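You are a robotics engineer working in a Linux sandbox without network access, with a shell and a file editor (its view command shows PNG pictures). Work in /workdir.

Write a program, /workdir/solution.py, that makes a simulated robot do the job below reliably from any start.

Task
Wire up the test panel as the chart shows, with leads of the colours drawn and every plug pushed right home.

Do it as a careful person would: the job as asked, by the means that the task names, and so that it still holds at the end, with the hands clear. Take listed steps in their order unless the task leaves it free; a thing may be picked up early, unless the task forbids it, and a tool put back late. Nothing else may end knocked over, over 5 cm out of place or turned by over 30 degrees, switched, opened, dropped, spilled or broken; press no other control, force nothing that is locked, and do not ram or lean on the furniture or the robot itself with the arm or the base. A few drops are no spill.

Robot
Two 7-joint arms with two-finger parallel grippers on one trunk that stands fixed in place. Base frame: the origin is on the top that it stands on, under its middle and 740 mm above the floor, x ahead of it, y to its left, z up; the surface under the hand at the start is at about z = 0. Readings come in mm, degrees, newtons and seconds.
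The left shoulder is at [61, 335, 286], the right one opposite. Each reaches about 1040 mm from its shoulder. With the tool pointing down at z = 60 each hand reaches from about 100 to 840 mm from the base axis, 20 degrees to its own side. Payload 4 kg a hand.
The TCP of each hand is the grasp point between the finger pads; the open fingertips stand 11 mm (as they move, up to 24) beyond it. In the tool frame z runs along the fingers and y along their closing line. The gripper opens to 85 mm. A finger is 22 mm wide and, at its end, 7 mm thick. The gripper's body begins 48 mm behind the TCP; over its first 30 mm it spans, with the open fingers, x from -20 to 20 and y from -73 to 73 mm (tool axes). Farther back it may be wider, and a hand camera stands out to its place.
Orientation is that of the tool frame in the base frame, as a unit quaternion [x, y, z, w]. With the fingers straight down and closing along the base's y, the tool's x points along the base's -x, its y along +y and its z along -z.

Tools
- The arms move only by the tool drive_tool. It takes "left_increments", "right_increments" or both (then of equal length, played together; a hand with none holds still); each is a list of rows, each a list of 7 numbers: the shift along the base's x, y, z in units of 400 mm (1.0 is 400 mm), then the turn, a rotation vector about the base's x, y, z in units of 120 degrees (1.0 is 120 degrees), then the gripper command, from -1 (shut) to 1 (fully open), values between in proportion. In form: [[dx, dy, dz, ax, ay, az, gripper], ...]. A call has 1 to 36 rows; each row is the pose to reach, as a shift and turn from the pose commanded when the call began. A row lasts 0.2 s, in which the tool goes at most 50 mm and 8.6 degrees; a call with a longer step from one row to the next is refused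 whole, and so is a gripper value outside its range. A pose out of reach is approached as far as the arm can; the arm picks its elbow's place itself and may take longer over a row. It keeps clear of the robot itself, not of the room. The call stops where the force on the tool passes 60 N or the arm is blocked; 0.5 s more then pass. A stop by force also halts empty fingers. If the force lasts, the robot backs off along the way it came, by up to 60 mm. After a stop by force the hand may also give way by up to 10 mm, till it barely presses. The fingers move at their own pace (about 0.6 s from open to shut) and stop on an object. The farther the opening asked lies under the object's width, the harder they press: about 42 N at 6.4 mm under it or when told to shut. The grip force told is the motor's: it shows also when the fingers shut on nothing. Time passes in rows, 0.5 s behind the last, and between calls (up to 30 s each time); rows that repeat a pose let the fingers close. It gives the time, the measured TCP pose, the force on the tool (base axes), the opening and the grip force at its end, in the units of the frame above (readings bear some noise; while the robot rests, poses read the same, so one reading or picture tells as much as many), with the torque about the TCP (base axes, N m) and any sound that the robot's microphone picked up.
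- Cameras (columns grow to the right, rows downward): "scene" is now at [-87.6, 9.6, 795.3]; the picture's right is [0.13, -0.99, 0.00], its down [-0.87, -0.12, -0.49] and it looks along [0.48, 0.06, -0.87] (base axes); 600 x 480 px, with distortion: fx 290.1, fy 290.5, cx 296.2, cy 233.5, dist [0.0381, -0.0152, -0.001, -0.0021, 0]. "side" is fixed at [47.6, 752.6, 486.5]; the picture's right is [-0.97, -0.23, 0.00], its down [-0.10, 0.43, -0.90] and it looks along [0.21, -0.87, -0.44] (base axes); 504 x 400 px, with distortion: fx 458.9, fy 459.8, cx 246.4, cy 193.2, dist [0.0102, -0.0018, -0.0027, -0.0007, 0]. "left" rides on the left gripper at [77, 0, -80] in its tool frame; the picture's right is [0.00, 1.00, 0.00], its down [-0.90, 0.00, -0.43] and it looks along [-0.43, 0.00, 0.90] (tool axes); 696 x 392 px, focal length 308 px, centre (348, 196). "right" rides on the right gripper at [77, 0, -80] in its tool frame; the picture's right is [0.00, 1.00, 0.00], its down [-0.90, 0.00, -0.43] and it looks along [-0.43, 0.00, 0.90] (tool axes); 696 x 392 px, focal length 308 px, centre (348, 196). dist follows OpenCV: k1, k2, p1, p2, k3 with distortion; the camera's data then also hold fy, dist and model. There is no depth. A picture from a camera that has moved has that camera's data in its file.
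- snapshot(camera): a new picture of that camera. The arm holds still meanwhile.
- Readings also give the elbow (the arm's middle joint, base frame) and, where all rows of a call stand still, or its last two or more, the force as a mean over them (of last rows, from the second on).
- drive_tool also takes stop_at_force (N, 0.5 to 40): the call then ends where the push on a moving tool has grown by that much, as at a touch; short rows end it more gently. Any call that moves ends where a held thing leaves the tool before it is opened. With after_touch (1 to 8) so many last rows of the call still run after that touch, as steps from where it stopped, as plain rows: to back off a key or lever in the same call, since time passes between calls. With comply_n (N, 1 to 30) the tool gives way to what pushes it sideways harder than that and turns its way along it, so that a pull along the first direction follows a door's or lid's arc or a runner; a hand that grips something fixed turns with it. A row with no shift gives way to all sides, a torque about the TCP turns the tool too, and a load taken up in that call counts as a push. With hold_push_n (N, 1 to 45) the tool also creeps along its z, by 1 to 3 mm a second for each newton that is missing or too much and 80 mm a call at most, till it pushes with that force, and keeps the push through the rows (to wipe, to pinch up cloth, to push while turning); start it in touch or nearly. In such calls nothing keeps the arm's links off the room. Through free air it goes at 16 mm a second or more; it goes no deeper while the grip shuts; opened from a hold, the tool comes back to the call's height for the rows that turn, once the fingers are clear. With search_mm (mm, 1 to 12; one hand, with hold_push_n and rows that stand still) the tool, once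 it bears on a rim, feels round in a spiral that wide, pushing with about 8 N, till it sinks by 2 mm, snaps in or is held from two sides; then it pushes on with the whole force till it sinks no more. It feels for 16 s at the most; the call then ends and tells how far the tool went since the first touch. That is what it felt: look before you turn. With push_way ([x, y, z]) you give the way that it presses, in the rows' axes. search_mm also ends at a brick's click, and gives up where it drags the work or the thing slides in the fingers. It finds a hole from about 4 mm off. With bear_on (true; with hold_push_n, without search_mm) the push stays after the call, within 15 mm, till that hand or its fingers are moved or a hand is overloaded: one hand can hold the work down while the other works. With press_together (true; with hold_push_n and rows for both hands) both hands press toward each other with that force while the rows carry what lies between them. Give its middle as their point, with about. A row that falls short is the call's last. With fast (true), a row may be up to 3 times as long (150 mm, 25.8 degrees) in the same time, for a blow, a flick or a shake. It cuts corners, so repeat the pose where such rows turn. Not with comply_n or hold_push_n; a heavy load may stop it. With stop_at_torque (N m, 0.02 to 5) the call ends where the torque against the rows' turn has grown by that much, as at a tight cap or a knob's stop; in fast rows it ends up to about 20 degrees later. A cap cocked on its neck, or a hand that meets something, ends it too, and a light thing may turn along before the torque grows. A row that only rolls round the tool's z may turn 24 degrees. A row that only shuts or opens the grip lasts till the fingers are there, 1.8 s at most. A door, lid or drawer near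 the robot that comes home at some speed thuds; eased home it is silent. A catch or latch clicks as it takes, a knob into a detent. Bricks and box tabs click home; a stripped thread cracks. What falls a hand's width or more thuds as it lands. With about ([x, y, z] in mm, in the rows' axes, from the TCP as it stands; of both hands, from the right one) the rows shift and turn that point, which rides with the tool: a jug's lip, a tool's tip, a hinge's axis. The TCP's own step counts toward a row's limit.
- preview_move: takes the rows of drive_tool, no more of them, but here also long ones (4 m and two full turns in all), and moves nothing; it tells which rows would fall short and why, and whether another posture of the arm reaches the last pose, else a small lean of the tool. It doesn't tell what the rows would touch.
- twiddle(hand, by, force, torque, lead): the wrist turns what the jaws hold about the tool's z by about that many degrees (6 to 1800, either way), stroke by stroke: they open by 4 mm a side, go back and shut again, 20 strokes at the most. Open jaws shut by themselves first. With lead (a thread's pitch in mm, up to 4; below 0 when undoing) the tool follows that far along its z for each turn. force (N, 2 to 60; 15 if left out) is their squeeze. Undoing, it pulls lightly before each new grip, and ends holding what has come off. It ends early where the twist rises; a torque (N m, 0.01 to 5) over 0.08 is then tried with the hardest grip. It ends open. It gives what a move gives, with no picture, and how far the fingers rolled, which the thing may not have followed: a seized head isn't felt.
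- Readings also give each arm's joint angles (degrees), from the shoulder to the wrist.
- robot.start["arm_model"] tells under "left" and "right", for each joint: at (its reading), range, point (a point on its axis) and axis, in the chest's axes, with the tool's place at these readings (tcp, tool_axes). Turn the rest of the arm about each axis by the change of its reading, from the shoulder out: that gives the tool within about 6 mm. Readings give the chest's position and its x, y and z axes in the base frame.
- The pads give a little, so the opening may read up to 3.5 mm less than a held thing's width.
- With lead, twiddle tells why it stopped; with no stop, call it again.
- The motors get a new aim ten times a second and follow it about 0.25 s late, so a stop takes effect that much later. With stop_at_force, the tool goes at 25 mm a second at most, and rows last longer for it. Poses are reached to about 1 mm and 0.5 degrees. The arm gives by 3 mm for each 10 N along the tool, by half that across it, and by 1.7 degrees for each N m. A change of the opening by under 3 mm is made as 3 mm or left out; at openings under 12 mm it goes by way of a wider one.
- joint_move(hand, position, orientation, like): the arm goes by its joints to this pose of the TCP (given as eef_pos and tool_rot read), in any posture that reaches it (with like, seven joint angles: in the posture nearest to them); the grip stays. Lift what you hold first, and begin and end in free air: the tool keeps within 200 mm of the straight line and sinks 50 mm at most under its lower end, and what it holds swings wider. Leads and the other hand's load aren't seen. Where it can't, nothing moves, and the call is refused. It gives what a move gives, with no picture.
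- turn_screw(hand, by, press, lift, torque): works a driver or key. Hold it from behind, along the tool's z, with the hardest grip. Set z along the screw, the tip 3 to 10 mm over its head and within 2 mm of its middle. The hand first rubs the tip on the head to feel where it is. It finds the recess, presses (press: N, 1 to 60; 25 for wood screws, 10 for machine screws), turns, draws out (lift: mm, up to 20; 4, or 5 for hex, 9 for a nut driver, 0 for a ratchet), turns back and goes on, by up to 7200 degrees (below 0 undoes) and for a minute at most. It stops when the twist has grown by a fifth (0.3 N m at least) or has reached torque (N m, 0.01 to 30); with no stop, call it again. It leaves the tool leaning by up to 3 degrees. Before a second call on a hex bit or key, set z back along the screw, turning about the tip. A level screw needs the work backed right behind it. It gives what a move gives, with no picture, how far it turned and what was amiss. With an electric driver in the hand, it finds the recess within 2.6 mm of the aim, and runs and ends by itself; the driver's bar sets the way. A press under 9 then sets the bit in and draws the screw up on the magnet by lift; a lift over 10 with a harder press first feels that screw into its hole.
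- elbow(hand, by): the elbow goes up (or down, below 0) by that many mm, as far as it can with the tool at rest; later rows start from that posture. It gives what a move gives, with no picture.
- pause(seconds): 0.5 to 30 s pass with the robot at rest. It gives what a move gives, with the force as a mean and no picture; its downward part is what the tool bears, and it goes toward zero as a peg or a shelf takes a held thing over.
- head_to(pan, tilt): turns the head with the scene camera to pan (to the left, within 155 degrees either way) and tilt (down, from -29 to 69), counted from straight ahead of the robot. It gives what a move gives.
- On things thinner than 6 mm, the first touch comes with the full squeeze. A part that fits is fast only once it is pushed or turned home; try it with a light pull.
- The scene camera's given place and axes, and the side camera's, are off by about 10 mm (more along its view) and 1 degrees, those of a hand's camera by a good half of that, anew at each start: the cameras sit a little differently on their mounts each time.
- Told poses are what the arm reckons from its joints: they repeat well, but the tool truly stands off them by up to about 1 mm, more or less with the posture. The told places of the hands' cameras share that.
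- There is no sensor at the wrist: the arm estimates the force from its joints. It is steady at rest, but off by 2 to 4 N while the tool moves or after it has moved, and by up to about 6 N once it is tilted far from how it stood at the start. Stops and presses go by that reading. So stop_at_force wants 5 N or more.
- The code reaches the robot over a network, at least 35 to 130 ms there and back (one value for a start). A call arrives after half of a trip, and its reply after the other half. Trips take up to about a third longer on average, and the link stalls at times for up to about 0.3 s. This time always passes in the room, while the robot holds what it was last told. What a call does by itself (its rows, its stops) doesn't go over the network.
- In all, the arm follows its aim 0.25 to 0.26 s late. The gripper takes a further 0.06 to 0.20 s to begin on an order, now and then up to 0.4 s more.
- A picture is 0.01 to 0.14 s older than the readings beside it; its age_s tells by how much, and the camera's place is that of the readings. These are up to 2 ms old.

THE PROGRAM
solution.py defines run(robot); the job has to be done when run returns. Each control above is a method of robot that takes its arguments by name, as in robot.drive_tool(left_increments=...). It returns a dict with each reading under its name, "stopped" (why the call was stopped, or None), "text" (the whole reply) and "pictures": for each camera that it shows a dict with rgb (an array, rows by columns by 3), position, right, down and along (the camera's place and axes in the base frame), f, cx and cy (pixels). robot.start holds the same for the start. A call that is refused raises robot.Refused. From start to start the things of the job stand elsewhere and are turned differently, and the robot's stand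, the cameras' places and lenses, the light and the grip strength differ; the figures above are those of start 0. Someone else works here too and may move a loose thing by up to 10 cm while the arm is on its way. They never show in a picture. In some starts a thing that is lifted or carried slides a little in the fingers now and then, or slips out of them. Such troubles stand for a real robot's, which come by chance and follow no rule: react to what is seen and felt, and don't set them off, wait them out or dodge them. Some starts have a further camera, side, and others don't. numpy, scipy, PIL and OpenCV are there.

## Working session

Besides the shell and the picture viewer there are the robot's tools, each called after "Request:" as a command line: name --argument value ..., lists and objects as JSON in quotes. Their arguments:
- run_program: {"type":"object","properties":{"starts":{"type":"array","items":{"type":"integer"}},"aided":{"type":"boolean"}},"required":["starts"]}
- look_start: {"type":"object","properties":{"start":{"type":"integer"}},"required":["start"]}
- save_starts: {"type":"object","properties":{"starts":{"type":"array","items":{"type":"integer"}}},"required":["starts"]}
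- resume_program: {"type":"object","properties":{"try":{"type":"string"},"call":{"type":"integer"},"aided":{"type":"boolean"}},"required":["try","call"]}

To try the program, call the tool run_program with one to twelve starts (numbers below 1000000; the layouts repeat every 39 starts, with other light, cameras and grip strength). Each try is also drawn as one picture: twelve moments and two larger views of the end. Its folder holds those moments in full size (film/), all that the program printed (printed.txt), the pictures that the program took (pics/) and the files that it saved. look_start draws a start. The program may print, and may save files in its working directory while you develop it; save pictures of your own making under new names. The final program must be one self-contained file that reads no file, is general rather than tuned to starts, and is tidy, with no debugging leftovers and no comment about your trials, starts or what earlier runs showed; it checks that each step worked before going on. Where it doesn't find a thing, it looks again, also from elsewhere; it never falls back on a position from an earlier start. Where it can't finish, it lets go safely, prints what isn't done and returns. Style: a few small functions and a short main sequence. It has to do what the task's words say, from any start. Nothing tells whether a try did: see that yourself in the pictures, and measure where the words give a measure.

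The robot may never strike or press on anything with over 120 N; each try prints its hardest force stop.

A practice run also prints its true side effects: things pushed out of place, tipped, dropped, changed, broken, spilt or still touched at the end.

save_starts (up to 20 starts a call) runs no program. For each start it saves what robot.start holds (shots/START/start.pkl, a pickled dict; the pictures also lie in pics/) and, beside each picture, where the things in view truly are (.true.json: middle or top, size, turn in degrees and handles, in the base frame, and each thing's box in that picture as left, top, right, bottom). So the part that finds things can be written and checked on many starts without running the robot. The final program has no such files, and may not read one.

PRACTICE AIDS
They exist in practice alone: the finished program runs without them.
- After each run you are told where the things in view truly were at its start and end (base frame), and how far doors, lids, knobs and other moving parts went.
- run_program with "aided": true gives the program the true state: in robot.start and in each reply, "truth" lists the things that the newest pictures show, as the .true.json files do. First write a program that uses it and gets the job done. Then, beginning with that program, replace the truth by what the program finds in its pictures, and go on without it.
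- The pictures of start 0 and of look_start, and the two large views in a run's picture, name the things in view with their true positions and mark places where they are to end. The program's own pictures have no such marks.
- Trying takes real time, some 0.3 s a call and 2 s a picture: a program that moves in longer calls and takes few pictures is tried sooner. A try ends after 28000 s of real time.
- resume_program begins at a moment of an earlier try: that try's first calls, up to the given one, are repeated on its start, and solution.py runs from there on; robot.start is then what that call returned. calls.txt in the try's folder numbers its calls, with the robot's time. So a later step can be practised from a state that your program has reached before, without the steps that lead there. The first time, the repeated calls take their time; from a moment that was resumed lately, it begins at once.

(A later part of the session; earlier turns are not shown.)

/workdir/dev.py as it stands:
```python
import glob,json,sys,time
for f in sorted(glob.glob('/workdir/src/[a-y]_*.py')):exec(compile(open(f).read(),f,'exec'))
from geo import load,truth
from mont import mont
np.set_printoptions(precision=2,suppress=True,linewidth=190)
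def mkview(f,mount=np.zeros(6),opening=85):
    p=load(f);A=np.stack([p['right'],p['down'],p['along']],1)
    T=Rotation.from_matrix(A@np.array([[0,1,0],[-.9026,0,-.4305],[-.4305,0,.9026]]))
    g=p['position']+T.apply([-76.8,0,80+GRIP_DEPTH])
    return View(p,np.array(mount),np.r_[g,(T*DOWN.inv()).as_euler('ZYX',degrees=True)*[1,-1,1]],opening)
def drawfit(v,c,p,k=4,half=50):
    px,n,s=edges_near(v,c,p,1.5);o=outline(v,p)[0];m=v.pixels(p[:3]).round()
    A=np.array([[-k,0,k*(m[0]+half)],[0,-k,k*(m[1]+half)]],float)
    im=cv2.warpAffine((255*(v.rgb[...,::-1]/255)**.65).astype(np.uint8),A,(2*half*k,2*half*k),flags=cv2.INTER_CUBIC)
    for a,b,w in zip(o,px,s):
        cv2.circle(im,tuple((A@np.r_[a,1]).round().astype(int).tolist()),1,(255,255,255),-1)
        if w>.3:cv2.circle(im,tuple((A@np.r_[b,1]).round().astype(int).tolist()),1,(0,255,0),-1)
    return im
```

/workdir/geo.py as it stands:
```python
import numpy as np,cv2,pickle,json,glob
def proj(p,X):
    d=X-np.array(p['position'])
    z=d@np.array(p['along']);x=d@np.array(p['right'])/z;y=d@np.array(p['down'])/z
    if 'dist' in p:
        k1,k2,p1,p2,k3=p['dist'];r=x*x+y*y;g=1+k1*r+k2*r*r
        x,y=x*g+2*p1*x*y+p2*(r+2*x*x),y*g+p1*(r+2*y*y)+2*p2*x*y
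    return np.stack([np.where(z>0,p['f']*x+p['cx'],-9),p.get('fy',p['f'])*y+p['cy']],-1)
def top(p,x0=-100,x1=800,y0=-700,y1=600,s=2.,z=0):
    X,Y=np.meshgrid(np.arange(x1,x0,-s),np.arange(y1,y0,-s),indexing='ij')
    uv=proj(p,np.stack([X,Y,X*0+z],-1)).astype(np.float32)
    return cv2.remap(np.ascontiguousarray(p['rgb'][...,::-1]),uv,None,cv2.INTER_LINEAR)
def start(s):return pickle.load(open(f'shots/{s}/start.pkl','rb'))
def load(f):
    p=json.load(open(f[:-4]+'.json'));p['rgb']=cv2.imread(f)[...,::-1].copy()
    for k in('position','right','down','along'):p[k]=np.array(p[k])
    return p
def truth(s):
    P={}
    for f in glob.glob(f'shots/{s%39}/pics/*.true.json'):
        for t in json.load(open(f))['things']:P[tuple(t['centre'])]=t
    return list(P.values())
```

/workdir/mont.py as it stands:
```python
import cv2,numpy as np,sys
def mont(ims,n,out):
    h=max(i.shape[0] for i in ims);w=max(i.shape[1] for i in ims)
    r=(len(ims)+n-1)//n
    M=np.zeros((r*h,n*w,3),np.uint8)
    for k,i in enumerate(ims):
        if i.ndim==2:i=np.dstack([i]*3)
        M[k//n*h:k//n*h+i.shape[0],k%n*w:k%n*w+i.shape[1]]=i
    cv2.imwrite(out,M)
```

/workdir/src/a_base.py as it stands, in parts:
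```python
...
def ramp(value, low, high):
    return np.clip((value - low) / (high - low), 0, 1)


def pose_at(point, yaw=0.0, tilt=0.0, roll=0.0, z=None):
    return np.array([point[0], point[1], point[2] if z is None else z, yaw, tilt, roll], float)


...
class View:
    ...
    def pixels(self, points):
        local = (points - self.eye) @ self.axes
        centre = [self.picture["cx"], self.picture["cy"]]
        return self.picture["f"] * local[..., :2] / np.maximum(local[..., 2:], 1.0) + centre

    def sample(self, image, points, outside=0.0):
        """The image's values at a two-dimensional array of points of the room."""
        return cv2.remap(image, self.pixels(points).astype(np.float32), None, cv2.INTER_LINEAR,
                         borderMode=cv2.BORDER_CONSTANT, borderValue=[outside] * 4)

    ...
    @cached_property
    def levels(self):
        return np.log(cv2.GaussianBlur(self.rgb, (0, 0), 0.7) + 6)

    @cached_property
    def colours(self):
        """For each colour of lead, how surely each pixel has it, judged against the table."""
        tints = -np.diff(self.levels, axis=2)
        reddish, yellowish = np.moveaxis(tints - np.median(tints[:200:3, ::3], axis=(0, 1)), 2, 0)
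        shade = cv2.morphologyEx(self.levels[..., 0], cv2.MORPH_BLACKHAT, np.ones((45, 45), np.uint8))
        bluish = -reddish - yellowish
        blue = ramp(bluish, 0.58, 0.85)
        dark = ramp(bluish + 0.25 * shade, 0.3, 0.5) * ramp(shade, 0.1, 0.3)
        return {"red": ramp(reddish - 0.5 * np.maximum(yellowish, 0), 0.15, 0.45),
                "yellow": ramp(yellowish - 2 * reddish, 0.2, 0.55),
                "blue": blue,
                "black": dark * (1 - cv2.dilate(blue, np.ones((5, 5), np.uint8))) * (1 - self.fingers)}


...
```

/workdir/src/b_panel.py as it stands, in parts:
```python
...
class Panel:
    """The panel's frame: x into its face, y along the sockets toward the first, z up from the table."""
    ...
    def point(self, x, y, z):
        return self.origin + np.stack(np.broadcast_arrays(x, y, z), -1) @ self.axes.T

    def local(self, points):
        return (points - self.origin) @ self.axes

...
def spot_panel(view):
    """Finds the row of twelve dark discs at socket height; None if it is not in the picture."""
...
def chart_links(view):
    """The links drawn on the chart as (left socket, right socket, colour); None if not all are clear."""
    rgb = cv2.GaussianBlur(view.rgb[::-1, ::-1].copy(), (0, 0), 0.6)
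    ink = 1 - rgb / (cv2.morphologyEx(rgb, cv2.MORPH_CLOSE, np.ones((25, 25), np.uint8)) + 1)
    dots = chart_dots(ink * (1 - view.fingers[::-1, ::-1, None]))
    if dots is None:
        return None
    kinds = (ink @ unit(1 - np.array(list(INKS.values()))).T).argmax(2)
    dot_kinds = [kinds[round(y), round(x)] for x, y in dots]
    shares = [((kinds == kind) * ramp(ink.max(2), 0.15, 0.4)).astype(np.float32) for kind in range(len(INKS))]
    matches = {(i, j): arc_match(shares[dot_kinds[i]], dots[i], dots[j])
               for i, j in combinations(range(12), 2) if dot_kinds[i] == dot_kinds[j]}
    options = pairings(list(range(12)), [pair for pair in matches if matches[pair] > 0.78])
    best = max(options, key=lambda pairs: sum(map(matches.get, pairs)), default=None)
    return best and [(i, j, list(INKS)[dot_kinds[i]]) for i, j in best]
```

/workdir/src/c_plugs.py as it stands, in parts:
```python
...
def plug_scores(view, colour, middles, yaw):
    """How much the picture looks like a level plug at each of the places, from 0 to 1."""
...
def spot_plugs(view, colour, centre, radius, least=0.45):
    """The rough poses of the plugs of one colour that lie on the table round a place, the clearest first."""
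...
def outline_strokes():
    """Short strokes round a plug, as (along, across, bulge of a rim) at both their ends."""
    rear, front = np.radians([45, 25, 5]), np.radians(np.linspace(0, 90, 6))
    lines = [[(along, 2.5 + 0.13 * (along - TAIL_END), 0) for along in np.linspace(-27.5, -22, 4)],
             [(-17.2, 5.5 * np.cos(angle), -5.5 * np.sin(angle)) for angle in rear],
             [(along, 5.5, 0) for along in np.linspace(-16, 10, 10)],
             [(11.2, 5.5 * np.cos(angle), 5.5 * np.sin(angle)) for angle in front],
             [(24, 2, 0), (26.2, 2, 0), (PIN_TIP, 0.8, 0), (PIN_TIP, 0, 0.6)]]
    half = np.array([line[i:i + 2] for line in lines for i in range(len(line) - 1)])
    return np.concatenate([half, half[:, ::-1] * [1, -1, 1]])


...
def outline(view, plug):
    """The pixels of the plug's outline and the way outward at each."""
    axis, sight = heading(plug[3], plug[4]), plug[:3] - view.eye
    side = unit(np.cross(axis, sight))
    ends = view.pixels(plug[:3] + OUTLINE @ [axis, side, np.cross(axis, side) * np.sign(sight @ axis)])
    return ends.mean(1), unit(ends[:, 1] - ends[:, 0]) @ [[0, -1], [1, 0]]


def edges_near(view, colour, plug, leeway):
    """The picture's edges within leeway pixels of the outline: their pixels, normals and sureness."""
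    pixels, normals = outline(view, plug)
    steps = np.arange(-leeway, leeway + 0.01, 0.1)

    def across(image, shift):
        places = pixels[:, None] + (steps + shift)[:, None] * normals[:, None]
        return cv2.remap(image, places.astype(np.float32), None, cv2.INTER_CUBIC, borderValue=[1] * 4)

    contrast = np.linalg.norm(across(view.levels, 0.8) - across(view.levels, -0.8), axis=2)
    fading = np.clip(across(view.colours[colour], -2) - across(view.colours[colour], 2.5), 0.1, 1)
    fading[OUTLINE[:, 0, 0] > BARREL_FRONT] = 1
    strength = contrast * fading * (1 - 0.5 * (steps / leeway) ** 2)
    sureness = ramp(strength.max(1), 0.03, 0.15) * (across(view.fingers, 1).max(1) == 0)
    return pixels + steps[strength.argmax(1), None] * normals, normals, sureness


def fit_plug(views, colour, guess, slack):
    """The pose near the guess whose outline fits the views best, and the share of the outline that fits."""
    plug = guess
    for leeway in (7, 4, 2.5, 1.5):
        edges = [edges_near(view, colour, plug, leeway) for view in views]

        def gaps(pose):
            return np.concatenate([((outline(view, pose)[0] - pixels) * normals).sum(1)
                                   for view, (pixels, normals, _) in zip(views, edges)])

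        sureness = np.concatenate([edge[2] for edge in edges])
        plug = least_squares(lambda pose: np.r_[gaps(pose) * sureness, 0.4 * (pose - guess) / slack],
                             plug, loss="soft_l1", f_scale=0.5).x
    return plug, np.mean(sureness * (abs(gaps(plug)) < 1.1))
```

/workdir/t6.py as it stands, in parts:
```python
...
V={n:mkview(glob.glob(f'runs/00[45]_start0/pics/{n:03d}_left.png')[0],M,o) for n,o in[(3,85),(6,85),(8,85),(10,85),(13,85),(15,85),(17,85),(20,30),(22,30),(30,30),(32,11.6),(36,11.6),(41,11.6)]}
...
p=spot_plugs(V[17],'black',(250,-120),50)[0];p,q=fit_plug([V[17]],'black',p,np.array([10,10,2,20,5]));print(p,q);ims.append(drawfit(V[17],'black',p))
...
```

View /workdir/v/m.png

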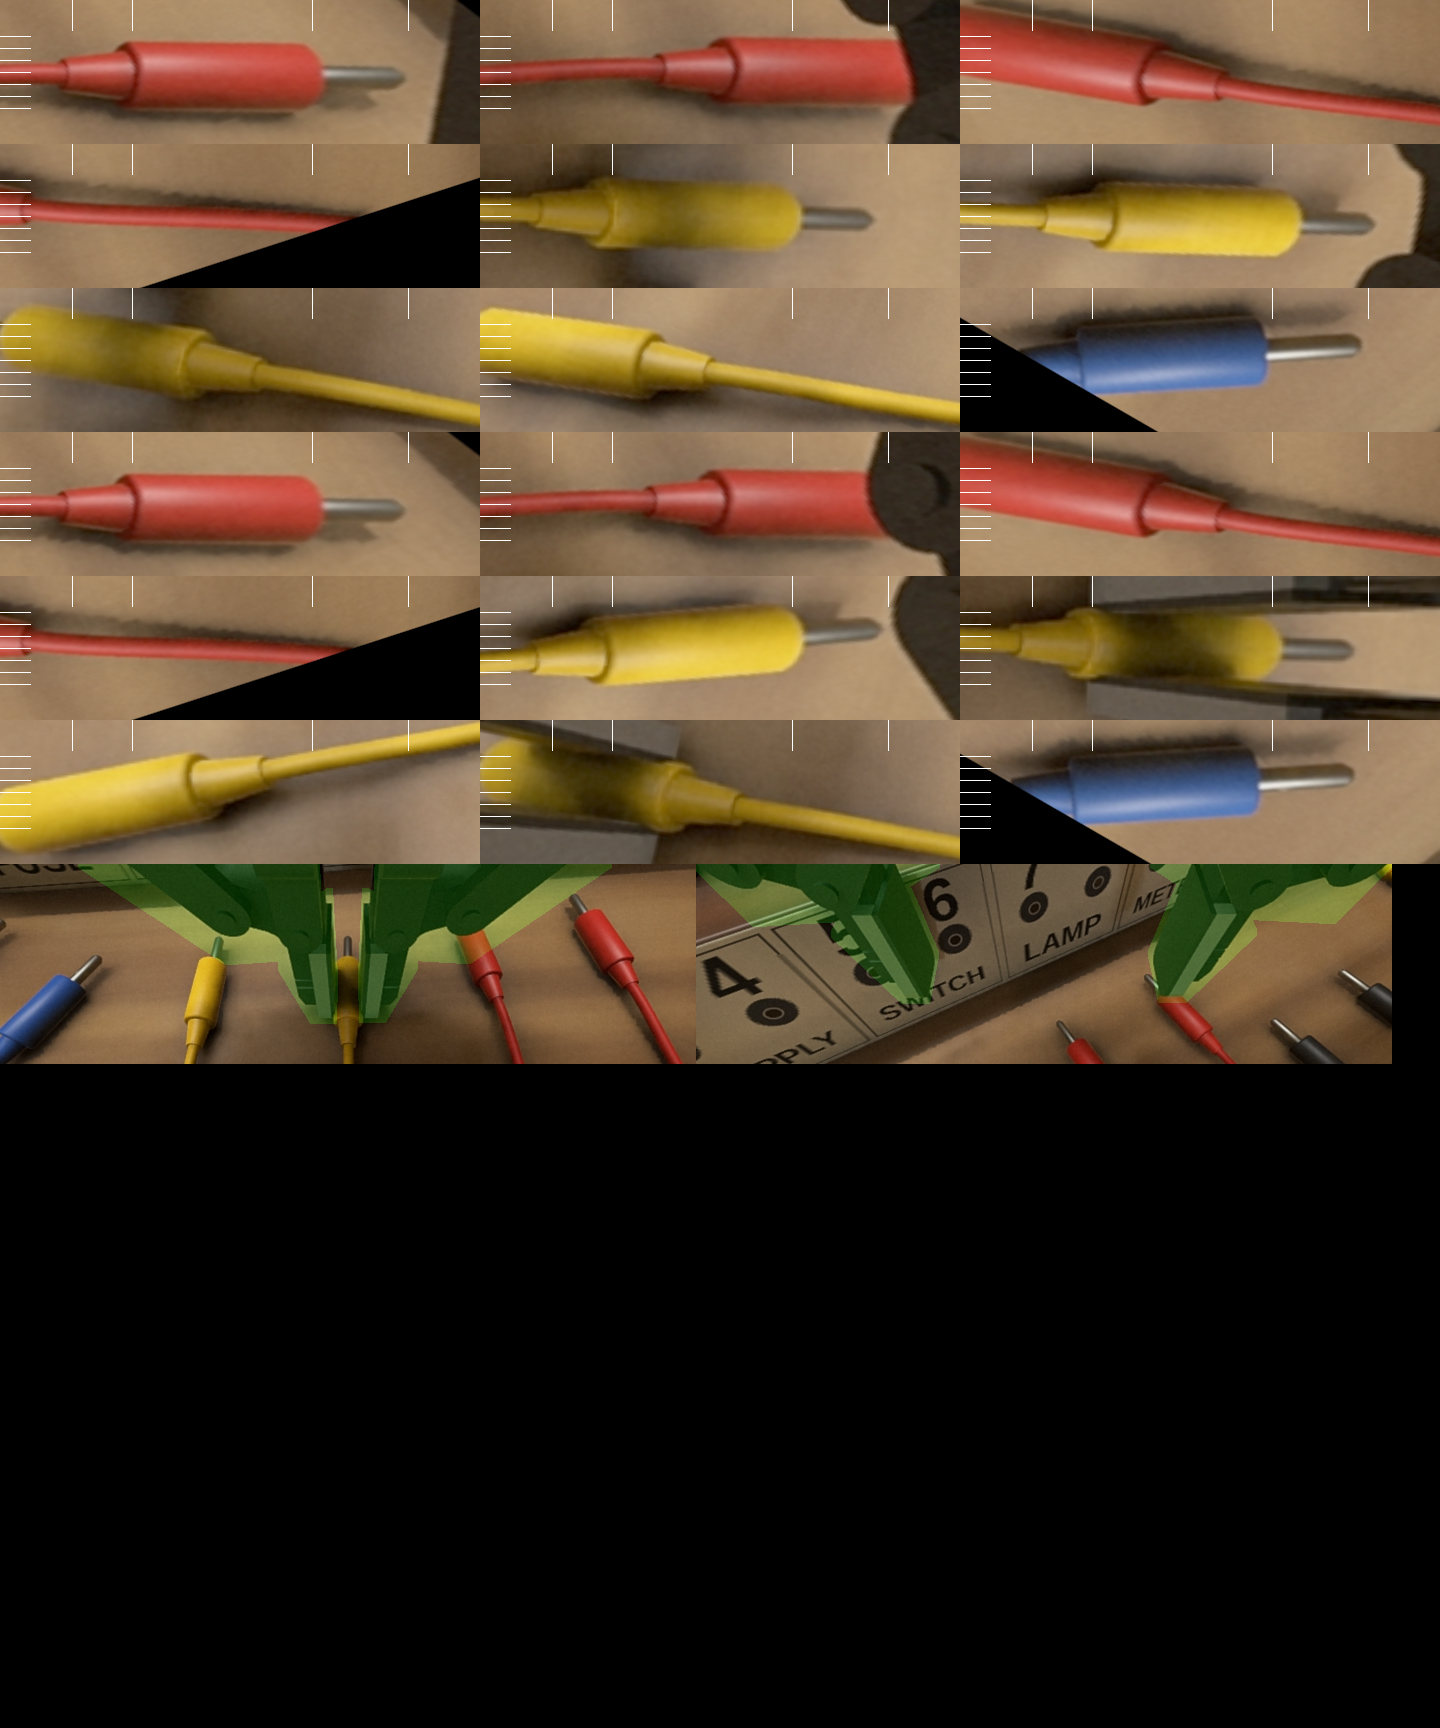

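```bash
cd /workdir && rm -f v/m.png && python - <<'E'
s=open('/workdir/src/a_base.py').read()
s=s.replace('''    def levels(self):
        return np.log(cv2.GaussianBlur(self.rgb, (0, 0), 0.7) + 6)
''','''    def smooth(self):
        return cv2.GaussianBlur(self.rgb, (0, 0), 0.7) + 6
''').replace("        tints = -np.diff(self.levels, axis=2)","        levels = np.log(self.smooth)\n        tints = -np.diff(levels, axis=2)").replace("self.levels[..., 0]","levels[..., 0]")
s=s.replace("        blue = ramp(bluish, 0.58, 0.85)\n","        near_blue = cv2.dilate(ramp(bluish, 0.85, 1.0), np.ones((5, 5), np.uint8))\n").replace('"blue": blue,','"blue": ramp(bluish, 0.5, 0.8) * near_blue,').replace("(1 - cv2.dilate(blue, np.ones((5, 5), np.uint8)))","(1 - near_blue)")
open('/workdir/src/a_base.py','w').write(s)
s=open('/workdir/src/c_plugs.py').read()
s=s.replace('''    contrast = np.linalg.norm(across(view.levels, 0.8) - across(view.levels, -0.8), axis=2)
''','''    inner, outer = across(view.smooth, -0.8), across(view.smooth, 0.8)
    contrast = np.linalg.norm(outer - inner, axis=2) / inner.mean((1, 2))[:, None]
''')
open('/workdir/src/c_plugs.py','w').write(s)
E
cat >> t6.py <<'E'
G=[]
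for c,g in[('yellow',[292,49,5.8,-6,0]),('yellow',[298,106,5.8,-6,0]),('red',[308,-69,5.8,0,0]),('red',[307,-11,5.8,0,0]),('blue',[295,169,5.8,-28,0])]:
    for n in(6,8,10,15,17,20,22,30):
        v=V[n];p,q=fit_plug([v],c,np.array(g,float),np.array([10,10,.01,20,.01]))
        if q>.85:
            px,nn,s=edges_near(v,c,p,2);G.append(np.where(s>.5,((px-outline(v,p)[0])*nn).sum(1)*((p[:3]-v.eye)@v.axes[:,2])/308,np.nan))
G=np.array(G).reshape(-1,22);print(len(G));print(np.nanmedian(G,0));print(np.nanstd(G,0))
E
python t6.py | cut -c1-330
```

```text
3 [250.  30. 230.   0.  -0.  -0.] 1.3 red[235, 301, 18]1.00 red[308, -69, 0]0.99 red[251, 246, 18]0.99 red[307, -10, 0]0.98 red[509, 40, -180]0.48 yel[298, 106, -6]0.99 yel[311, -327, -24]0.99 yel[337, -276, -24]0.99 yel[292, 48, -6]0.97 blu[323, 220, -30]0.97 blu[295, 168, -30]0.95 bla[542, -120, -90]0.66 bla[253, -106, 6]0.56 
6 [259.  30. 103.  -0.  25.  -0.] 0.6 red[307, -10, 0]1.00 red[308, -67, 0]1.00 yel[292, 48, -6]1.00 yel[298, 105, -6]0.98 blu[295, 169, -24]0.97 blu[323, 219, -30]0.91 bla[253, -108, 0]0.65 bla[635, -412, -90]0.47
8 [338. 130.  42.  -0.  25.  -0.] 0.4 yel[299, 106, -6]1.00 yel[292, 49, -6]0.90 blu[323, 220, -30]0.98 blu[296, 168, -30]0.96 bla[488, -133, -54]0.49 bla[454, -94, 138]0.47
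10 [339.  -0.  42.  -0.  25.  -0.] 0.4 red[307, -67, 0]1.00 red[308, -10, 0]1.00 yel[293, 48, -6]0.90 yel[298, 106, 0]0.70 bla[454, -258, 132]0.57 bla[482, 171, 36]0.57 bla[454, -79, 162]0.56 bla[487, -231, -36]0.51 bla[457, 147, -138]0.47 bla[452, -195, 138]0.45
13 [ 338. -121.   42.    0.   25.   -0.] 0.4 
15 [330.  -0.  42.  30.   0.  -0.] 0.3 
17 [332.   0.  40. -30.   0.   0.] 0.3 
20 [292.  49.  80.  -6.   0.  -0.] 0.3 
22 [288.  48.  25.  -6.  -0.  -0.] 0.2 
30 [288.  48.   8.  -6.  -0.  -0.] 0.2 
32 [288.  49.   8.  -6.  -0.  -0.] 0.2 
36 [288.  50.  38.  -6.  -0.  -0.] 0.3 
41 [335. -96.  43.  -0.  -0.  -0.] 0.2 
yellow (15, 17) [292.55  48.88   5.34  -5.62  -0.52] 0.97
yellow (17, 20) [292.09  48.69   7.41  -5.64  -2.96] 1.0
yellow (20,) [294.79  48.17   1.6   -6.04  -0.04] 1.0
yellow (22,) [290.02  49.09   7.66  -5.88  -0.39] 1.0
yellow (30,) [290.15  48.84   7.41  -5.73  -0.19] 1.0
yellow (17, 22) [292.37  48.92   5.03  -5.89  -0.01] 0.98
yellow (32,) [289.89  48.59   7.67  -5.86   0.16] 0.55
red (15, 17) [308.51 -68.22   5.22   1.73   0.8 ] 0.91
red (17, 20) [308.63 -68.63   4.96   2.14   1.24] 0.91
red (20,) [307.95 -67.85   6.44   1.44   0.09] 1.0
red (22,) [306.88 -66.68   6.58   1.4    0.37] 1.0
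red (30,) [308.   -68.28   5.51   3.83   2.38] 0.86
red (17, 22) [308.34 -68.36   4.98   2.39   1.38] 0.91
32 [ 1.95 -0.09  0.13] [-0.05  0.05] 0.5454545454545454
36 [ 3.24 -0.   -1.6 ] [0.41 0.97] 0.5227272727272727
41 [ 3.28 -0.05 -1.38] [0.21 1.28] 0.53704440047469Traceback (most recent call last):
  File "/workdir/t6.py", line 15, in <module>
    p=spot_plugs(V[17],'black',(250,-120),50)[0];p,q=fit_plug([V[17]],'black',p,np.array([10,10,2,20,5]));print(p,q);ims.append(drawfit(V[17],'black',p))
      ~~~~~~~~~~~~~~~~~~~~~~~~~~~~~~~~~~~~~~~^^^
IndexError: list index out of range
```

View /workdir/v/m.png

```text
The path /workdir/v/m.png does not exist. Please provide a valid path.
```

```bash
cd /workdir && cat > t7.py <<'E'
exec(open('dev.py').read())
M=[0.05,-1.81,-1.22,-0.26,0.12,0.3]
v=mkview('runs/004_start0/pics/017_left.png',M,85)
levels=np.log(v.smooth);tints=-np.diff(levels,axis=2);tints-=np.median(tints[:200:3,::3],axis=(0,1))
shade = cv2.morphologyEx(levels[..., 0], cv2.MORPH_BLACKHAT, np.ones((45, 45), np.uint8))
P=np.array([250,-107,6])+np.outer(np.arange(-14,15,1.5),[0,1,0])
for im in(-tints.sum(2),shade,v.colours['black'],v.colours['blue']):print(v.sample(im,P[None])[0])
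E
python t7.py; grep -n "def colours" -A18 src/a_base.py
```

```text
[-0.07 -0.06 -0.05 -0.04  0.01  0.19  0.43  0.53  0.56  0.53  0.47  0.39  0.27  0.18 -0.02 -0.3  -0.1  -0.01 -0.07 -0.04]
[0.02 0.04 0.06 0.06 0.18 0.69 0.66 0.36 0.11 0.23 0.55 0.81 1.01 1.19 1.37 1.28 0.94 0.65 0.37 0.19]
[0.   0.   0.   0.   0.   0.4  1.   0.99 0.07 0.66 1.   1.   0.97 0.88 0.23 0.   0.   0.   0.   0.  ]
[0. 0. 0. 0. 0. 0. 0. 0. 0. 0. 0. 0. 0. 0. 0. 0. 0. 0. 0. 0.]
145:    def colours(self):
146-        """For each colour of lead, how surely each pixel has it, judged against the table."""
147-        levels = np.log(self.smooth)
148-        tints = -np.diff(levels, axis=2)
149-        reddish, yellowish = np.moveaxis(tints - np.median(tints[:200:3, ::3], axis=(0, 1)), 2, 0)
150-        shade = cv2.morphologyEx(levels[..., 0], cv2.MORPH_BLACKHAT, np.ones((45, 45), np.uint8))
151-        bluish = -reddish - yellowish
152-        near_blue = cv2.dilate(ramp(bluish, 0.85, 1.0), np.ones((5, 5), np.uint8))
153-        dark = ramp(bluish + 0.25 * shade, 0.3, 0.5) * ramp(shade, 0.1, 0.3)
154-        return {"red": ramp(reddish - 0.5 * np.maximum(yellowish, 0), 0.15, 0.45),
155-                "yellow": ramp(yellowish - 2 * reddish, 0.2, 0.55),
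156-                "blue": ramp(bluish, 0.5, 0.8) * near_blue,
157-                "black": dark * (1 - near_blue) * (1 - self.fingers)}
158-
159-
160-class Arm:
161-    """The left arm: where it was told to be (aim), where it is (at), and its camera's mounting error."""
162-
163-    def __init__(self, robot):
```

```bash
cd /workdir && sed -i 's/        dark = ramp(bluish + 0.25 \* shade, 0.3, 0.5) \* ramp(shade, 0.1, 0.3)/        grey = ramp(bluish + 0.22 * shade, 0.27, 0.45)/; s/"black": dark \*/"black": grey */' src/a_base.py && python t6.py | cut -c1-600 | sed -n '1p;30,50p'
```

```text
3 [250.  30. 230.   0.  -0.  -0.] 1.3 red[235, 301, 18]1.00 red[308, -69, 0]0.99 red[251, 246, 18]0.99 red[307, -10, 0]0.98 red[509, 40, -180]0.48 yel[298, 106, -6]0.99 yel[311, -327, -24]0.99 yel[337, -276, -24]0.99 yel[292, 48, -6]0.97 blu[323, 220, -30]0.97 blu[295, 168, -30]0.95 bla[253, -106, 6]0.58 bla[244, -166, -174]0.54 bla[478, -231, 132]0.52 bla[682, 43, 96]0.51 bla[526, -129, 150]0.51 bla[683, 109, -96]0.51 bla[640, -178, -150]0.50 bla[532, -262, -12]0.49 bla[610, 231, 24]0.48 bla[656, 226, 144]0.47 bla[487, -282, 174]0.47 bla[482, 55, -180]0.46 bla[551, 202, -150]0.46 bla[527, -28
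[ 253.25 -135.28  -19.72    5.16    1.51] 0.822469253309372
56
[ 0.08  0.04  0.    0.23  0.14  0.04  0.05  0.    0.    0.   -0.02  0.    0.04 -0.08 -0.07 -0.06  0.    0.1   0.19 -0.07  0.08  0.  ]
[0.25 0.21 0.25 0.33 0.35 0.23 0.21 0.22 0.25 0.24 0.26 0.23 0.24 0.26 0.18 0.17 0.19 0.18 0.14 0.3  0.24 0.16]
```

View /workdir/v/m.png

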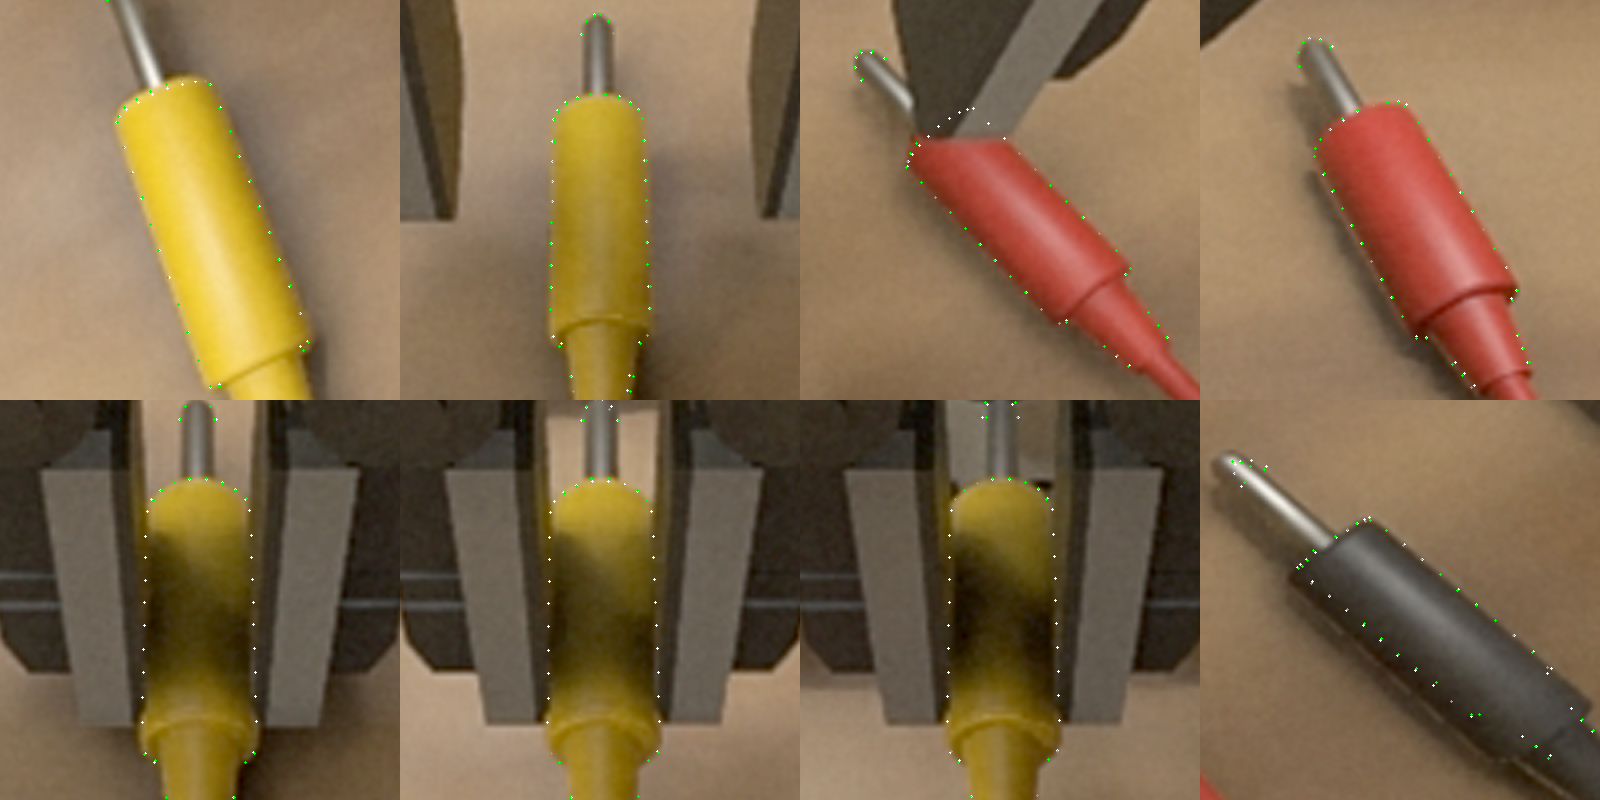

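```bash
cd /workdir && rm -f v/m.png; cat > t7.py <<'E'
exec(open('dev.py').read())
ims=[]
for f,o,s in [('runs/004_start0/pics/003_left.png',85,0),('runs/005_start0/pics/073_left.png',24,0)][:1]+[(f'runs/008_start{s}/pics/014_left.png',0,s) for s in[30, 10, 22, 37, 7, 3, 13, 8, 15, 21, 38]]:
    v=mkview(f,opening=o)
    p=spot_panel(mkview(f.replace('014','009'))) if s else Panel(375,0,0)
    P=[q for q in spot_plugs(v,'black',p.point(-100,-160,0),110,.3) if p.local(q[:3])[0]<-15]
    print(s,[(q[[0,1,3]].astype(int).tolist(),round(float(plug_scores(v,'black',q[None,:3],q[3])[0]),2)) for q in P])
    m=v.pixels(np.mean(P[:2],0)[:3]);k=3;A=np.array([[-k,0,k*(m[0]+50)],[0,-k,k*(m[1]+35)]],float)
    ims+=[cv2.warpAffine(i.astype(np.uint8),A,(300,210),flags=cv2.INTER_LINEAR) for i in(255*(v.rgb[...,::-1]/255)**.7,np.dstack([v.colours['black']*255]*3))]
mont(ims,6,'v/m.png')
E
python t7.py
```

```text
0 [([250, -108, 6], 0.57), ([258, -165, 6], 0.56)]
30 [([211, -243, -12], 0.52), ([205, -185, -12], 0.5)]
10 [([361, -138, 18], 0.43), ([382, -192, 18], 0.41)]
22 [([369, -342, -6], 0.56), ([371, -282, -6], 0.56)]
37 [([317, -89, 0], 0.52), ([313, -145, -6], 0.45)]
7 [([326, -106, -6], 0.42), ([321, -165, -6], 0.4)]
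3 [([265, -97, 0], 0.55), ([267, -154, 0], 0.47)]
13 [([246, -203, 6], 0.7), ([263, -146, 6], 0.65)]
8 [([382, -137, 174], 0.45), ([368, -193, 168], 0.41)]
15 [([305, -276, -6], 0.6), ([317, -221, -6], 0.55)]
21 [([234, -184, -12], 0.66), ([244, -129, -12], 0.6)]
38 [([242, -144, -162], 0.61), ([239, -84, 18], 0.57)]
```

View /workdir/v/m.png

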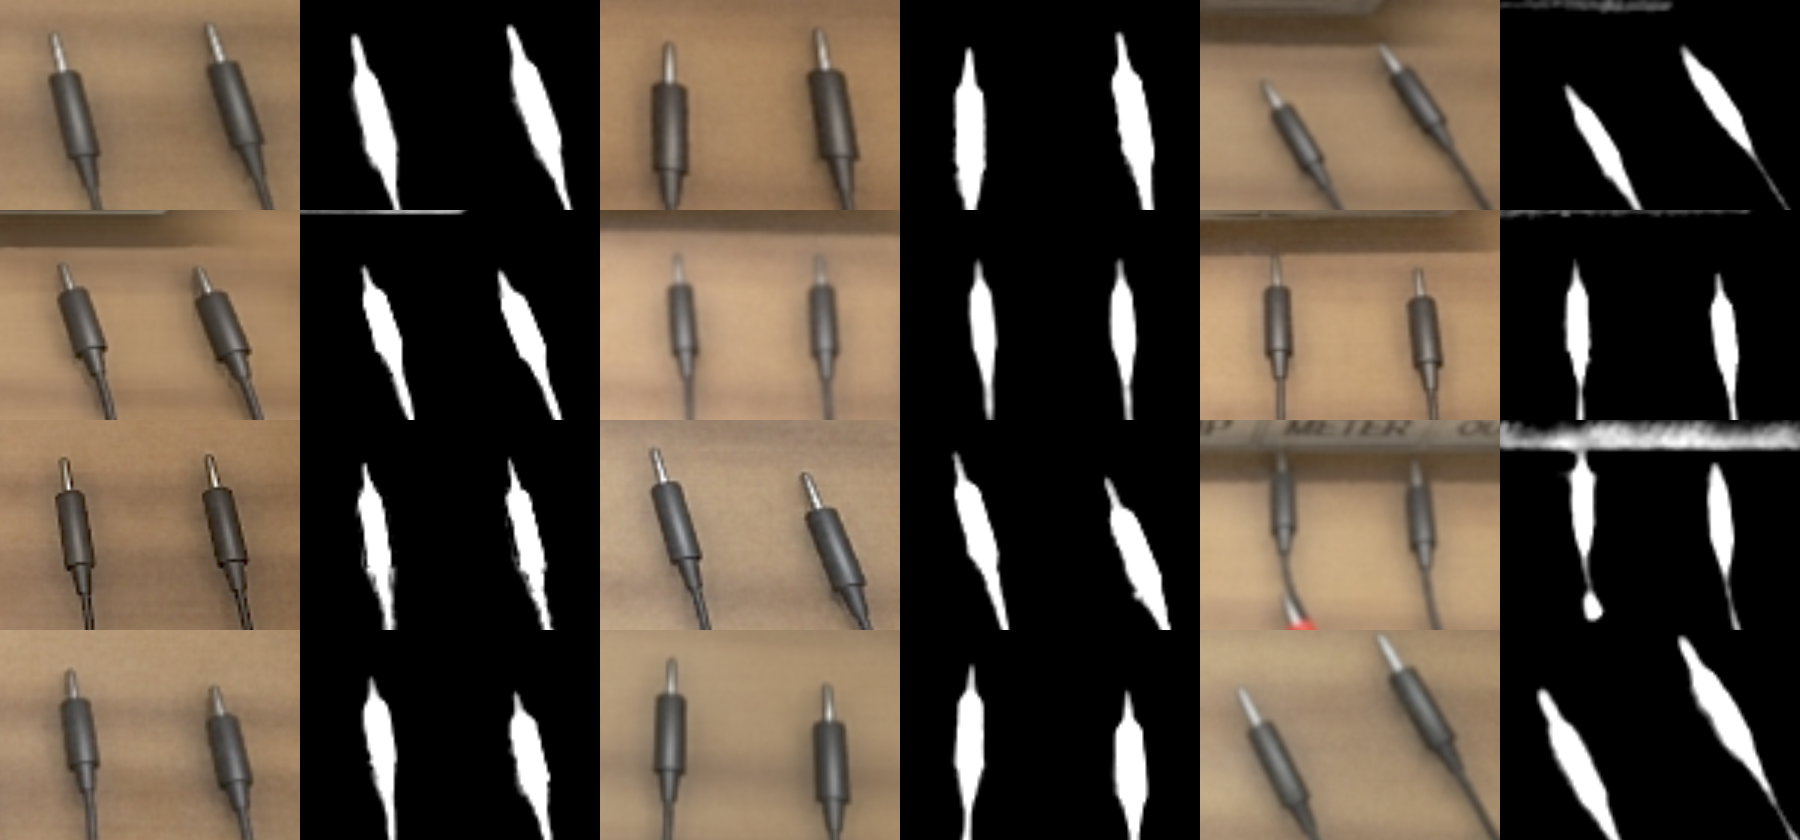

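```bash
cd /workdir && rm -f v/m.png; python - <<'E'
s=open('/workdir/src/a_base.py').read()
a=s.index('        shade = cv2.morph');b=s.index('class Arm')
s=s[:a]+'''        bluish = -reddish - yellowish
        shade = cv2.morphologyEx(levels[..., 0], cv2.MORPH_BLACKHAT, square(45))
        dark = ramp(cv2.morphologyEx(shade, cv2.MORPH_CLOSE, square(13)), 0.3, 0.6)
        grey = ramp(bluish + 0.25 * shade, 0.1, 0.25) * ramp(cv2.dilate(bluish, square(5)), 0.05, 0.17)
        near_blue = ramp(cv2.dilate(bluish, square(7)), 0.85, 1.0)
        return {"red": ramp(reddish - 0.5 * np.maximum(yellowish, 0), 0.15, 0.45),
                "yellow": ramp(yellowish - 2 * reddish, 0.2, 0.55),
                "blue": ramp(bluish, 0.5, 0.8) * near_blue,
                "black": dark * grey * (1 - near_blue) * (1 - self.fingers)}


'''+s[b:]
s=s.replace('''def pose_at(''','''def square(size):
    return np.ones((size, size), np.uint8)


def pose_at(''')
open('/workdir/src/a_base.py','w').write(s)
s=open('/workdir/src/b_panel.py').read()
s=s.replace("np.ones((25, 25), np.uint8)","square(25)")
open('/workdir/src/b_panel.py','w').write(s)
s=open('/workdir/src/c_plugs.py').read()
a=s.index('def fit_plug')
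s=s[:a]+'''def fit_plug(views, colour, guess, slack):
    """The pose near the guess whose outline fits the views best, and the share of the outline that fits."""
    def gaps(values):
        pose, swelling = values[:5], values[5]
        return swelling + np.concatenate([((outline(view, pose)[0] - pixels) * normals).sum(1)
                                          for view, (pixels, normals, _) in zip(views, edges)])

    values = start = np.r_[guess, 0]
    for leeway in (7, 4, 2.5, 1.5):
        edges = [edges_near(view, colour, values[:5], leeway) for view in views]
        sureness = np.concatenate([edge[2] for edge in edges])
        values = least_squares(lambda trial: np.r_[np.arcsinh(3 * gaps(trial)) * sureness * 0.7,
                                                   (trial - start) / [*slack, 0.7]], values).x
    return values[:5], np.mean(sureness * (abs(gaps(values)) < 1.1))


'''
s=s.replace("(-17.2, 5.5 * np.cos","(-17.5, 5.5 * np.cos").replace("(11.2, 5.5 * np.cos(angle), 5.5 * np.sin(angle))","(11.3, 5.4 * np.cos(angle), 5.5 * np.sin(angle))")
open('/workdir/src/c_plugs.py','w').write(s)
E
python t7.py; cp v/m.png v/m1.png;  python t6.py | cut -c1-200 | sed -n '14,50p'
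```

```text
0 [([252, -108, 6], 0.9), ([253, -165, 6], 0.83)]
30 [([207, -242, -12], 0.95), ([201, -183, -12], 0.92)]
10 [([356, -138, 18], 0.94), ([377, -192, 18], 0.89)]
22 [([369, -282, -6], 0.89), ([369, -340, -6], 0.85), ([336, -277, 168], 0.36), ([338, -340, -174], 0.32)]
37 [([316, -146, -6], 0.96), ([314, -89, 0], 0.95)]
7 [([317, -163, -6], 0.95), ([324, -106, -6], 0.75)]
3 [([267, -97, 0], 0.86), ([265, -152, 0], 0.83)]
13 [([246, -203, 6], 0.97), ([258, -146, 6], 0.95)]
8 [([382, -137, 168], 0.58), ([373, -194, 168], 0.55)]
15 [([305, -276, -6], 0.91), ([312, -219, -6], 0.86), ([281, -213, 162], 0.32)]
21 [([231, -183, -12], 0.94), ([240, -127, -12], 0.94)]
38 [([233, -86, 18], 0.91), ([251, -140, 24], 0.85)]
yellow (15, 17) [292.54  48.95   5.01  -5.66  -0.38] 1.0
yellow (17, 20) [292.17  48.69   7.24  -5.71  -2.32] 1.0
yellow (20,) [292.15  48.42   6.49  -5.8   -0.55] 1.0
yellow (22,) [291.1   48.97   6.1   -5.83   0.13] 1.0
yellow (30,) [291.53  48.7    5.71  -5.8    0.46] 1.0
yellow (17, 22) [292.77  48.94   4.21  -5.89   0.02] 0.99
yellow (32,) [291.07  48.49   6.27  -5.81   0.72] 0.55
red (15, 17) [308.62 -68.27   5.11   1.68   0.61] 0.91
red (17, 20) [309.3  -69.57   3.74   1.84   0.9 ] 0.91
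red (20,) [308.14 -67.96   6.29   1.32  -0.  ] 1.0
red (22,) [307.26 -66.99   6.28   1.22   0.03] 1.0
red (30,) [307.62 -67.67   6.01   1.64   0.46] 0.86
red (17, 22) [308.68 -68.69   4.63   1.93   0.77] 0.91
32 [ 3.05 -0.04 -1.2 ] [0.03 0.58] 0.5454545454545454
36 [ 3.43 -0.   -1.6 ] [0.25 0.81] 0.5454545454545454
41 [ 3.22 -0.07 -1.21] [0.19 0.82] 0.4910263306765444
[ 252.69 -106.78    5.47   -7.2    -9.01] 0.8808022177815814
56
[ 0.08  0.04 -0.04  0.05  0.    0.04  0.05  0.    0.    0.    0.    0.    0.   -0.06 -0.04 -0.09 -0.07  0.04  0.13 -0.09  0.07 -0.02]
[0.25 0.22 0.26 0.32 0.3  0.26 0.26 0.24 0.24 0.24 0.24 0.22 0.23 0.24 0.23 0.17 0.18 0.22 0.22 0.25 0.24 0.26]
```

```bash
cd /workdir && rm -f v/m.png; cat > t8.py <<'E'
exec(open('dev.py').read())
import geo
ims=[]
for s in range(39):
    T=truth(s);pn=[t for t in T if 'panel' in t['name']]
    if s==0:print([(t['name'],t) for t in T if 'plug' not in t['name'] and 'lead' not in t['name']])
for s in [0,1,3,8,13,21,22,30]:
    st=geo.start(s);im=None
    for c in('left','scene'):
        i=geo.top(st['pictures'][c],0,900,-600,800,3.)
        im=i if im is None else np.where((im.max(2)<45)[...,None],i,im)
    im=im.copy()
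    for x in range(0,900,100):cv2.line(im,(0,(900-x)//3),(12,(900-x)//3),(255,255,255))
    p=spot_panel(mkview(f'runs/008_start{s}/pics/009_left.png')) if s else Panel(375,0,0)
    q=lambda x,y:(int((800-p.origin[1]-y)/3),int((900-p.origin[0]-x)/3))
    cv2.rectangle(im,q(0,370),q(280,480),(255,255,255));cv2.line(im,q(0,232),q(0,-232),(0,255,0));cv2.line(im,q(-200,-470),q(100,-470),(0,255,0))
    ims.append(im)
mont(ims,4,'v/m.png')
E
python t8.py
```

```text
[]
```

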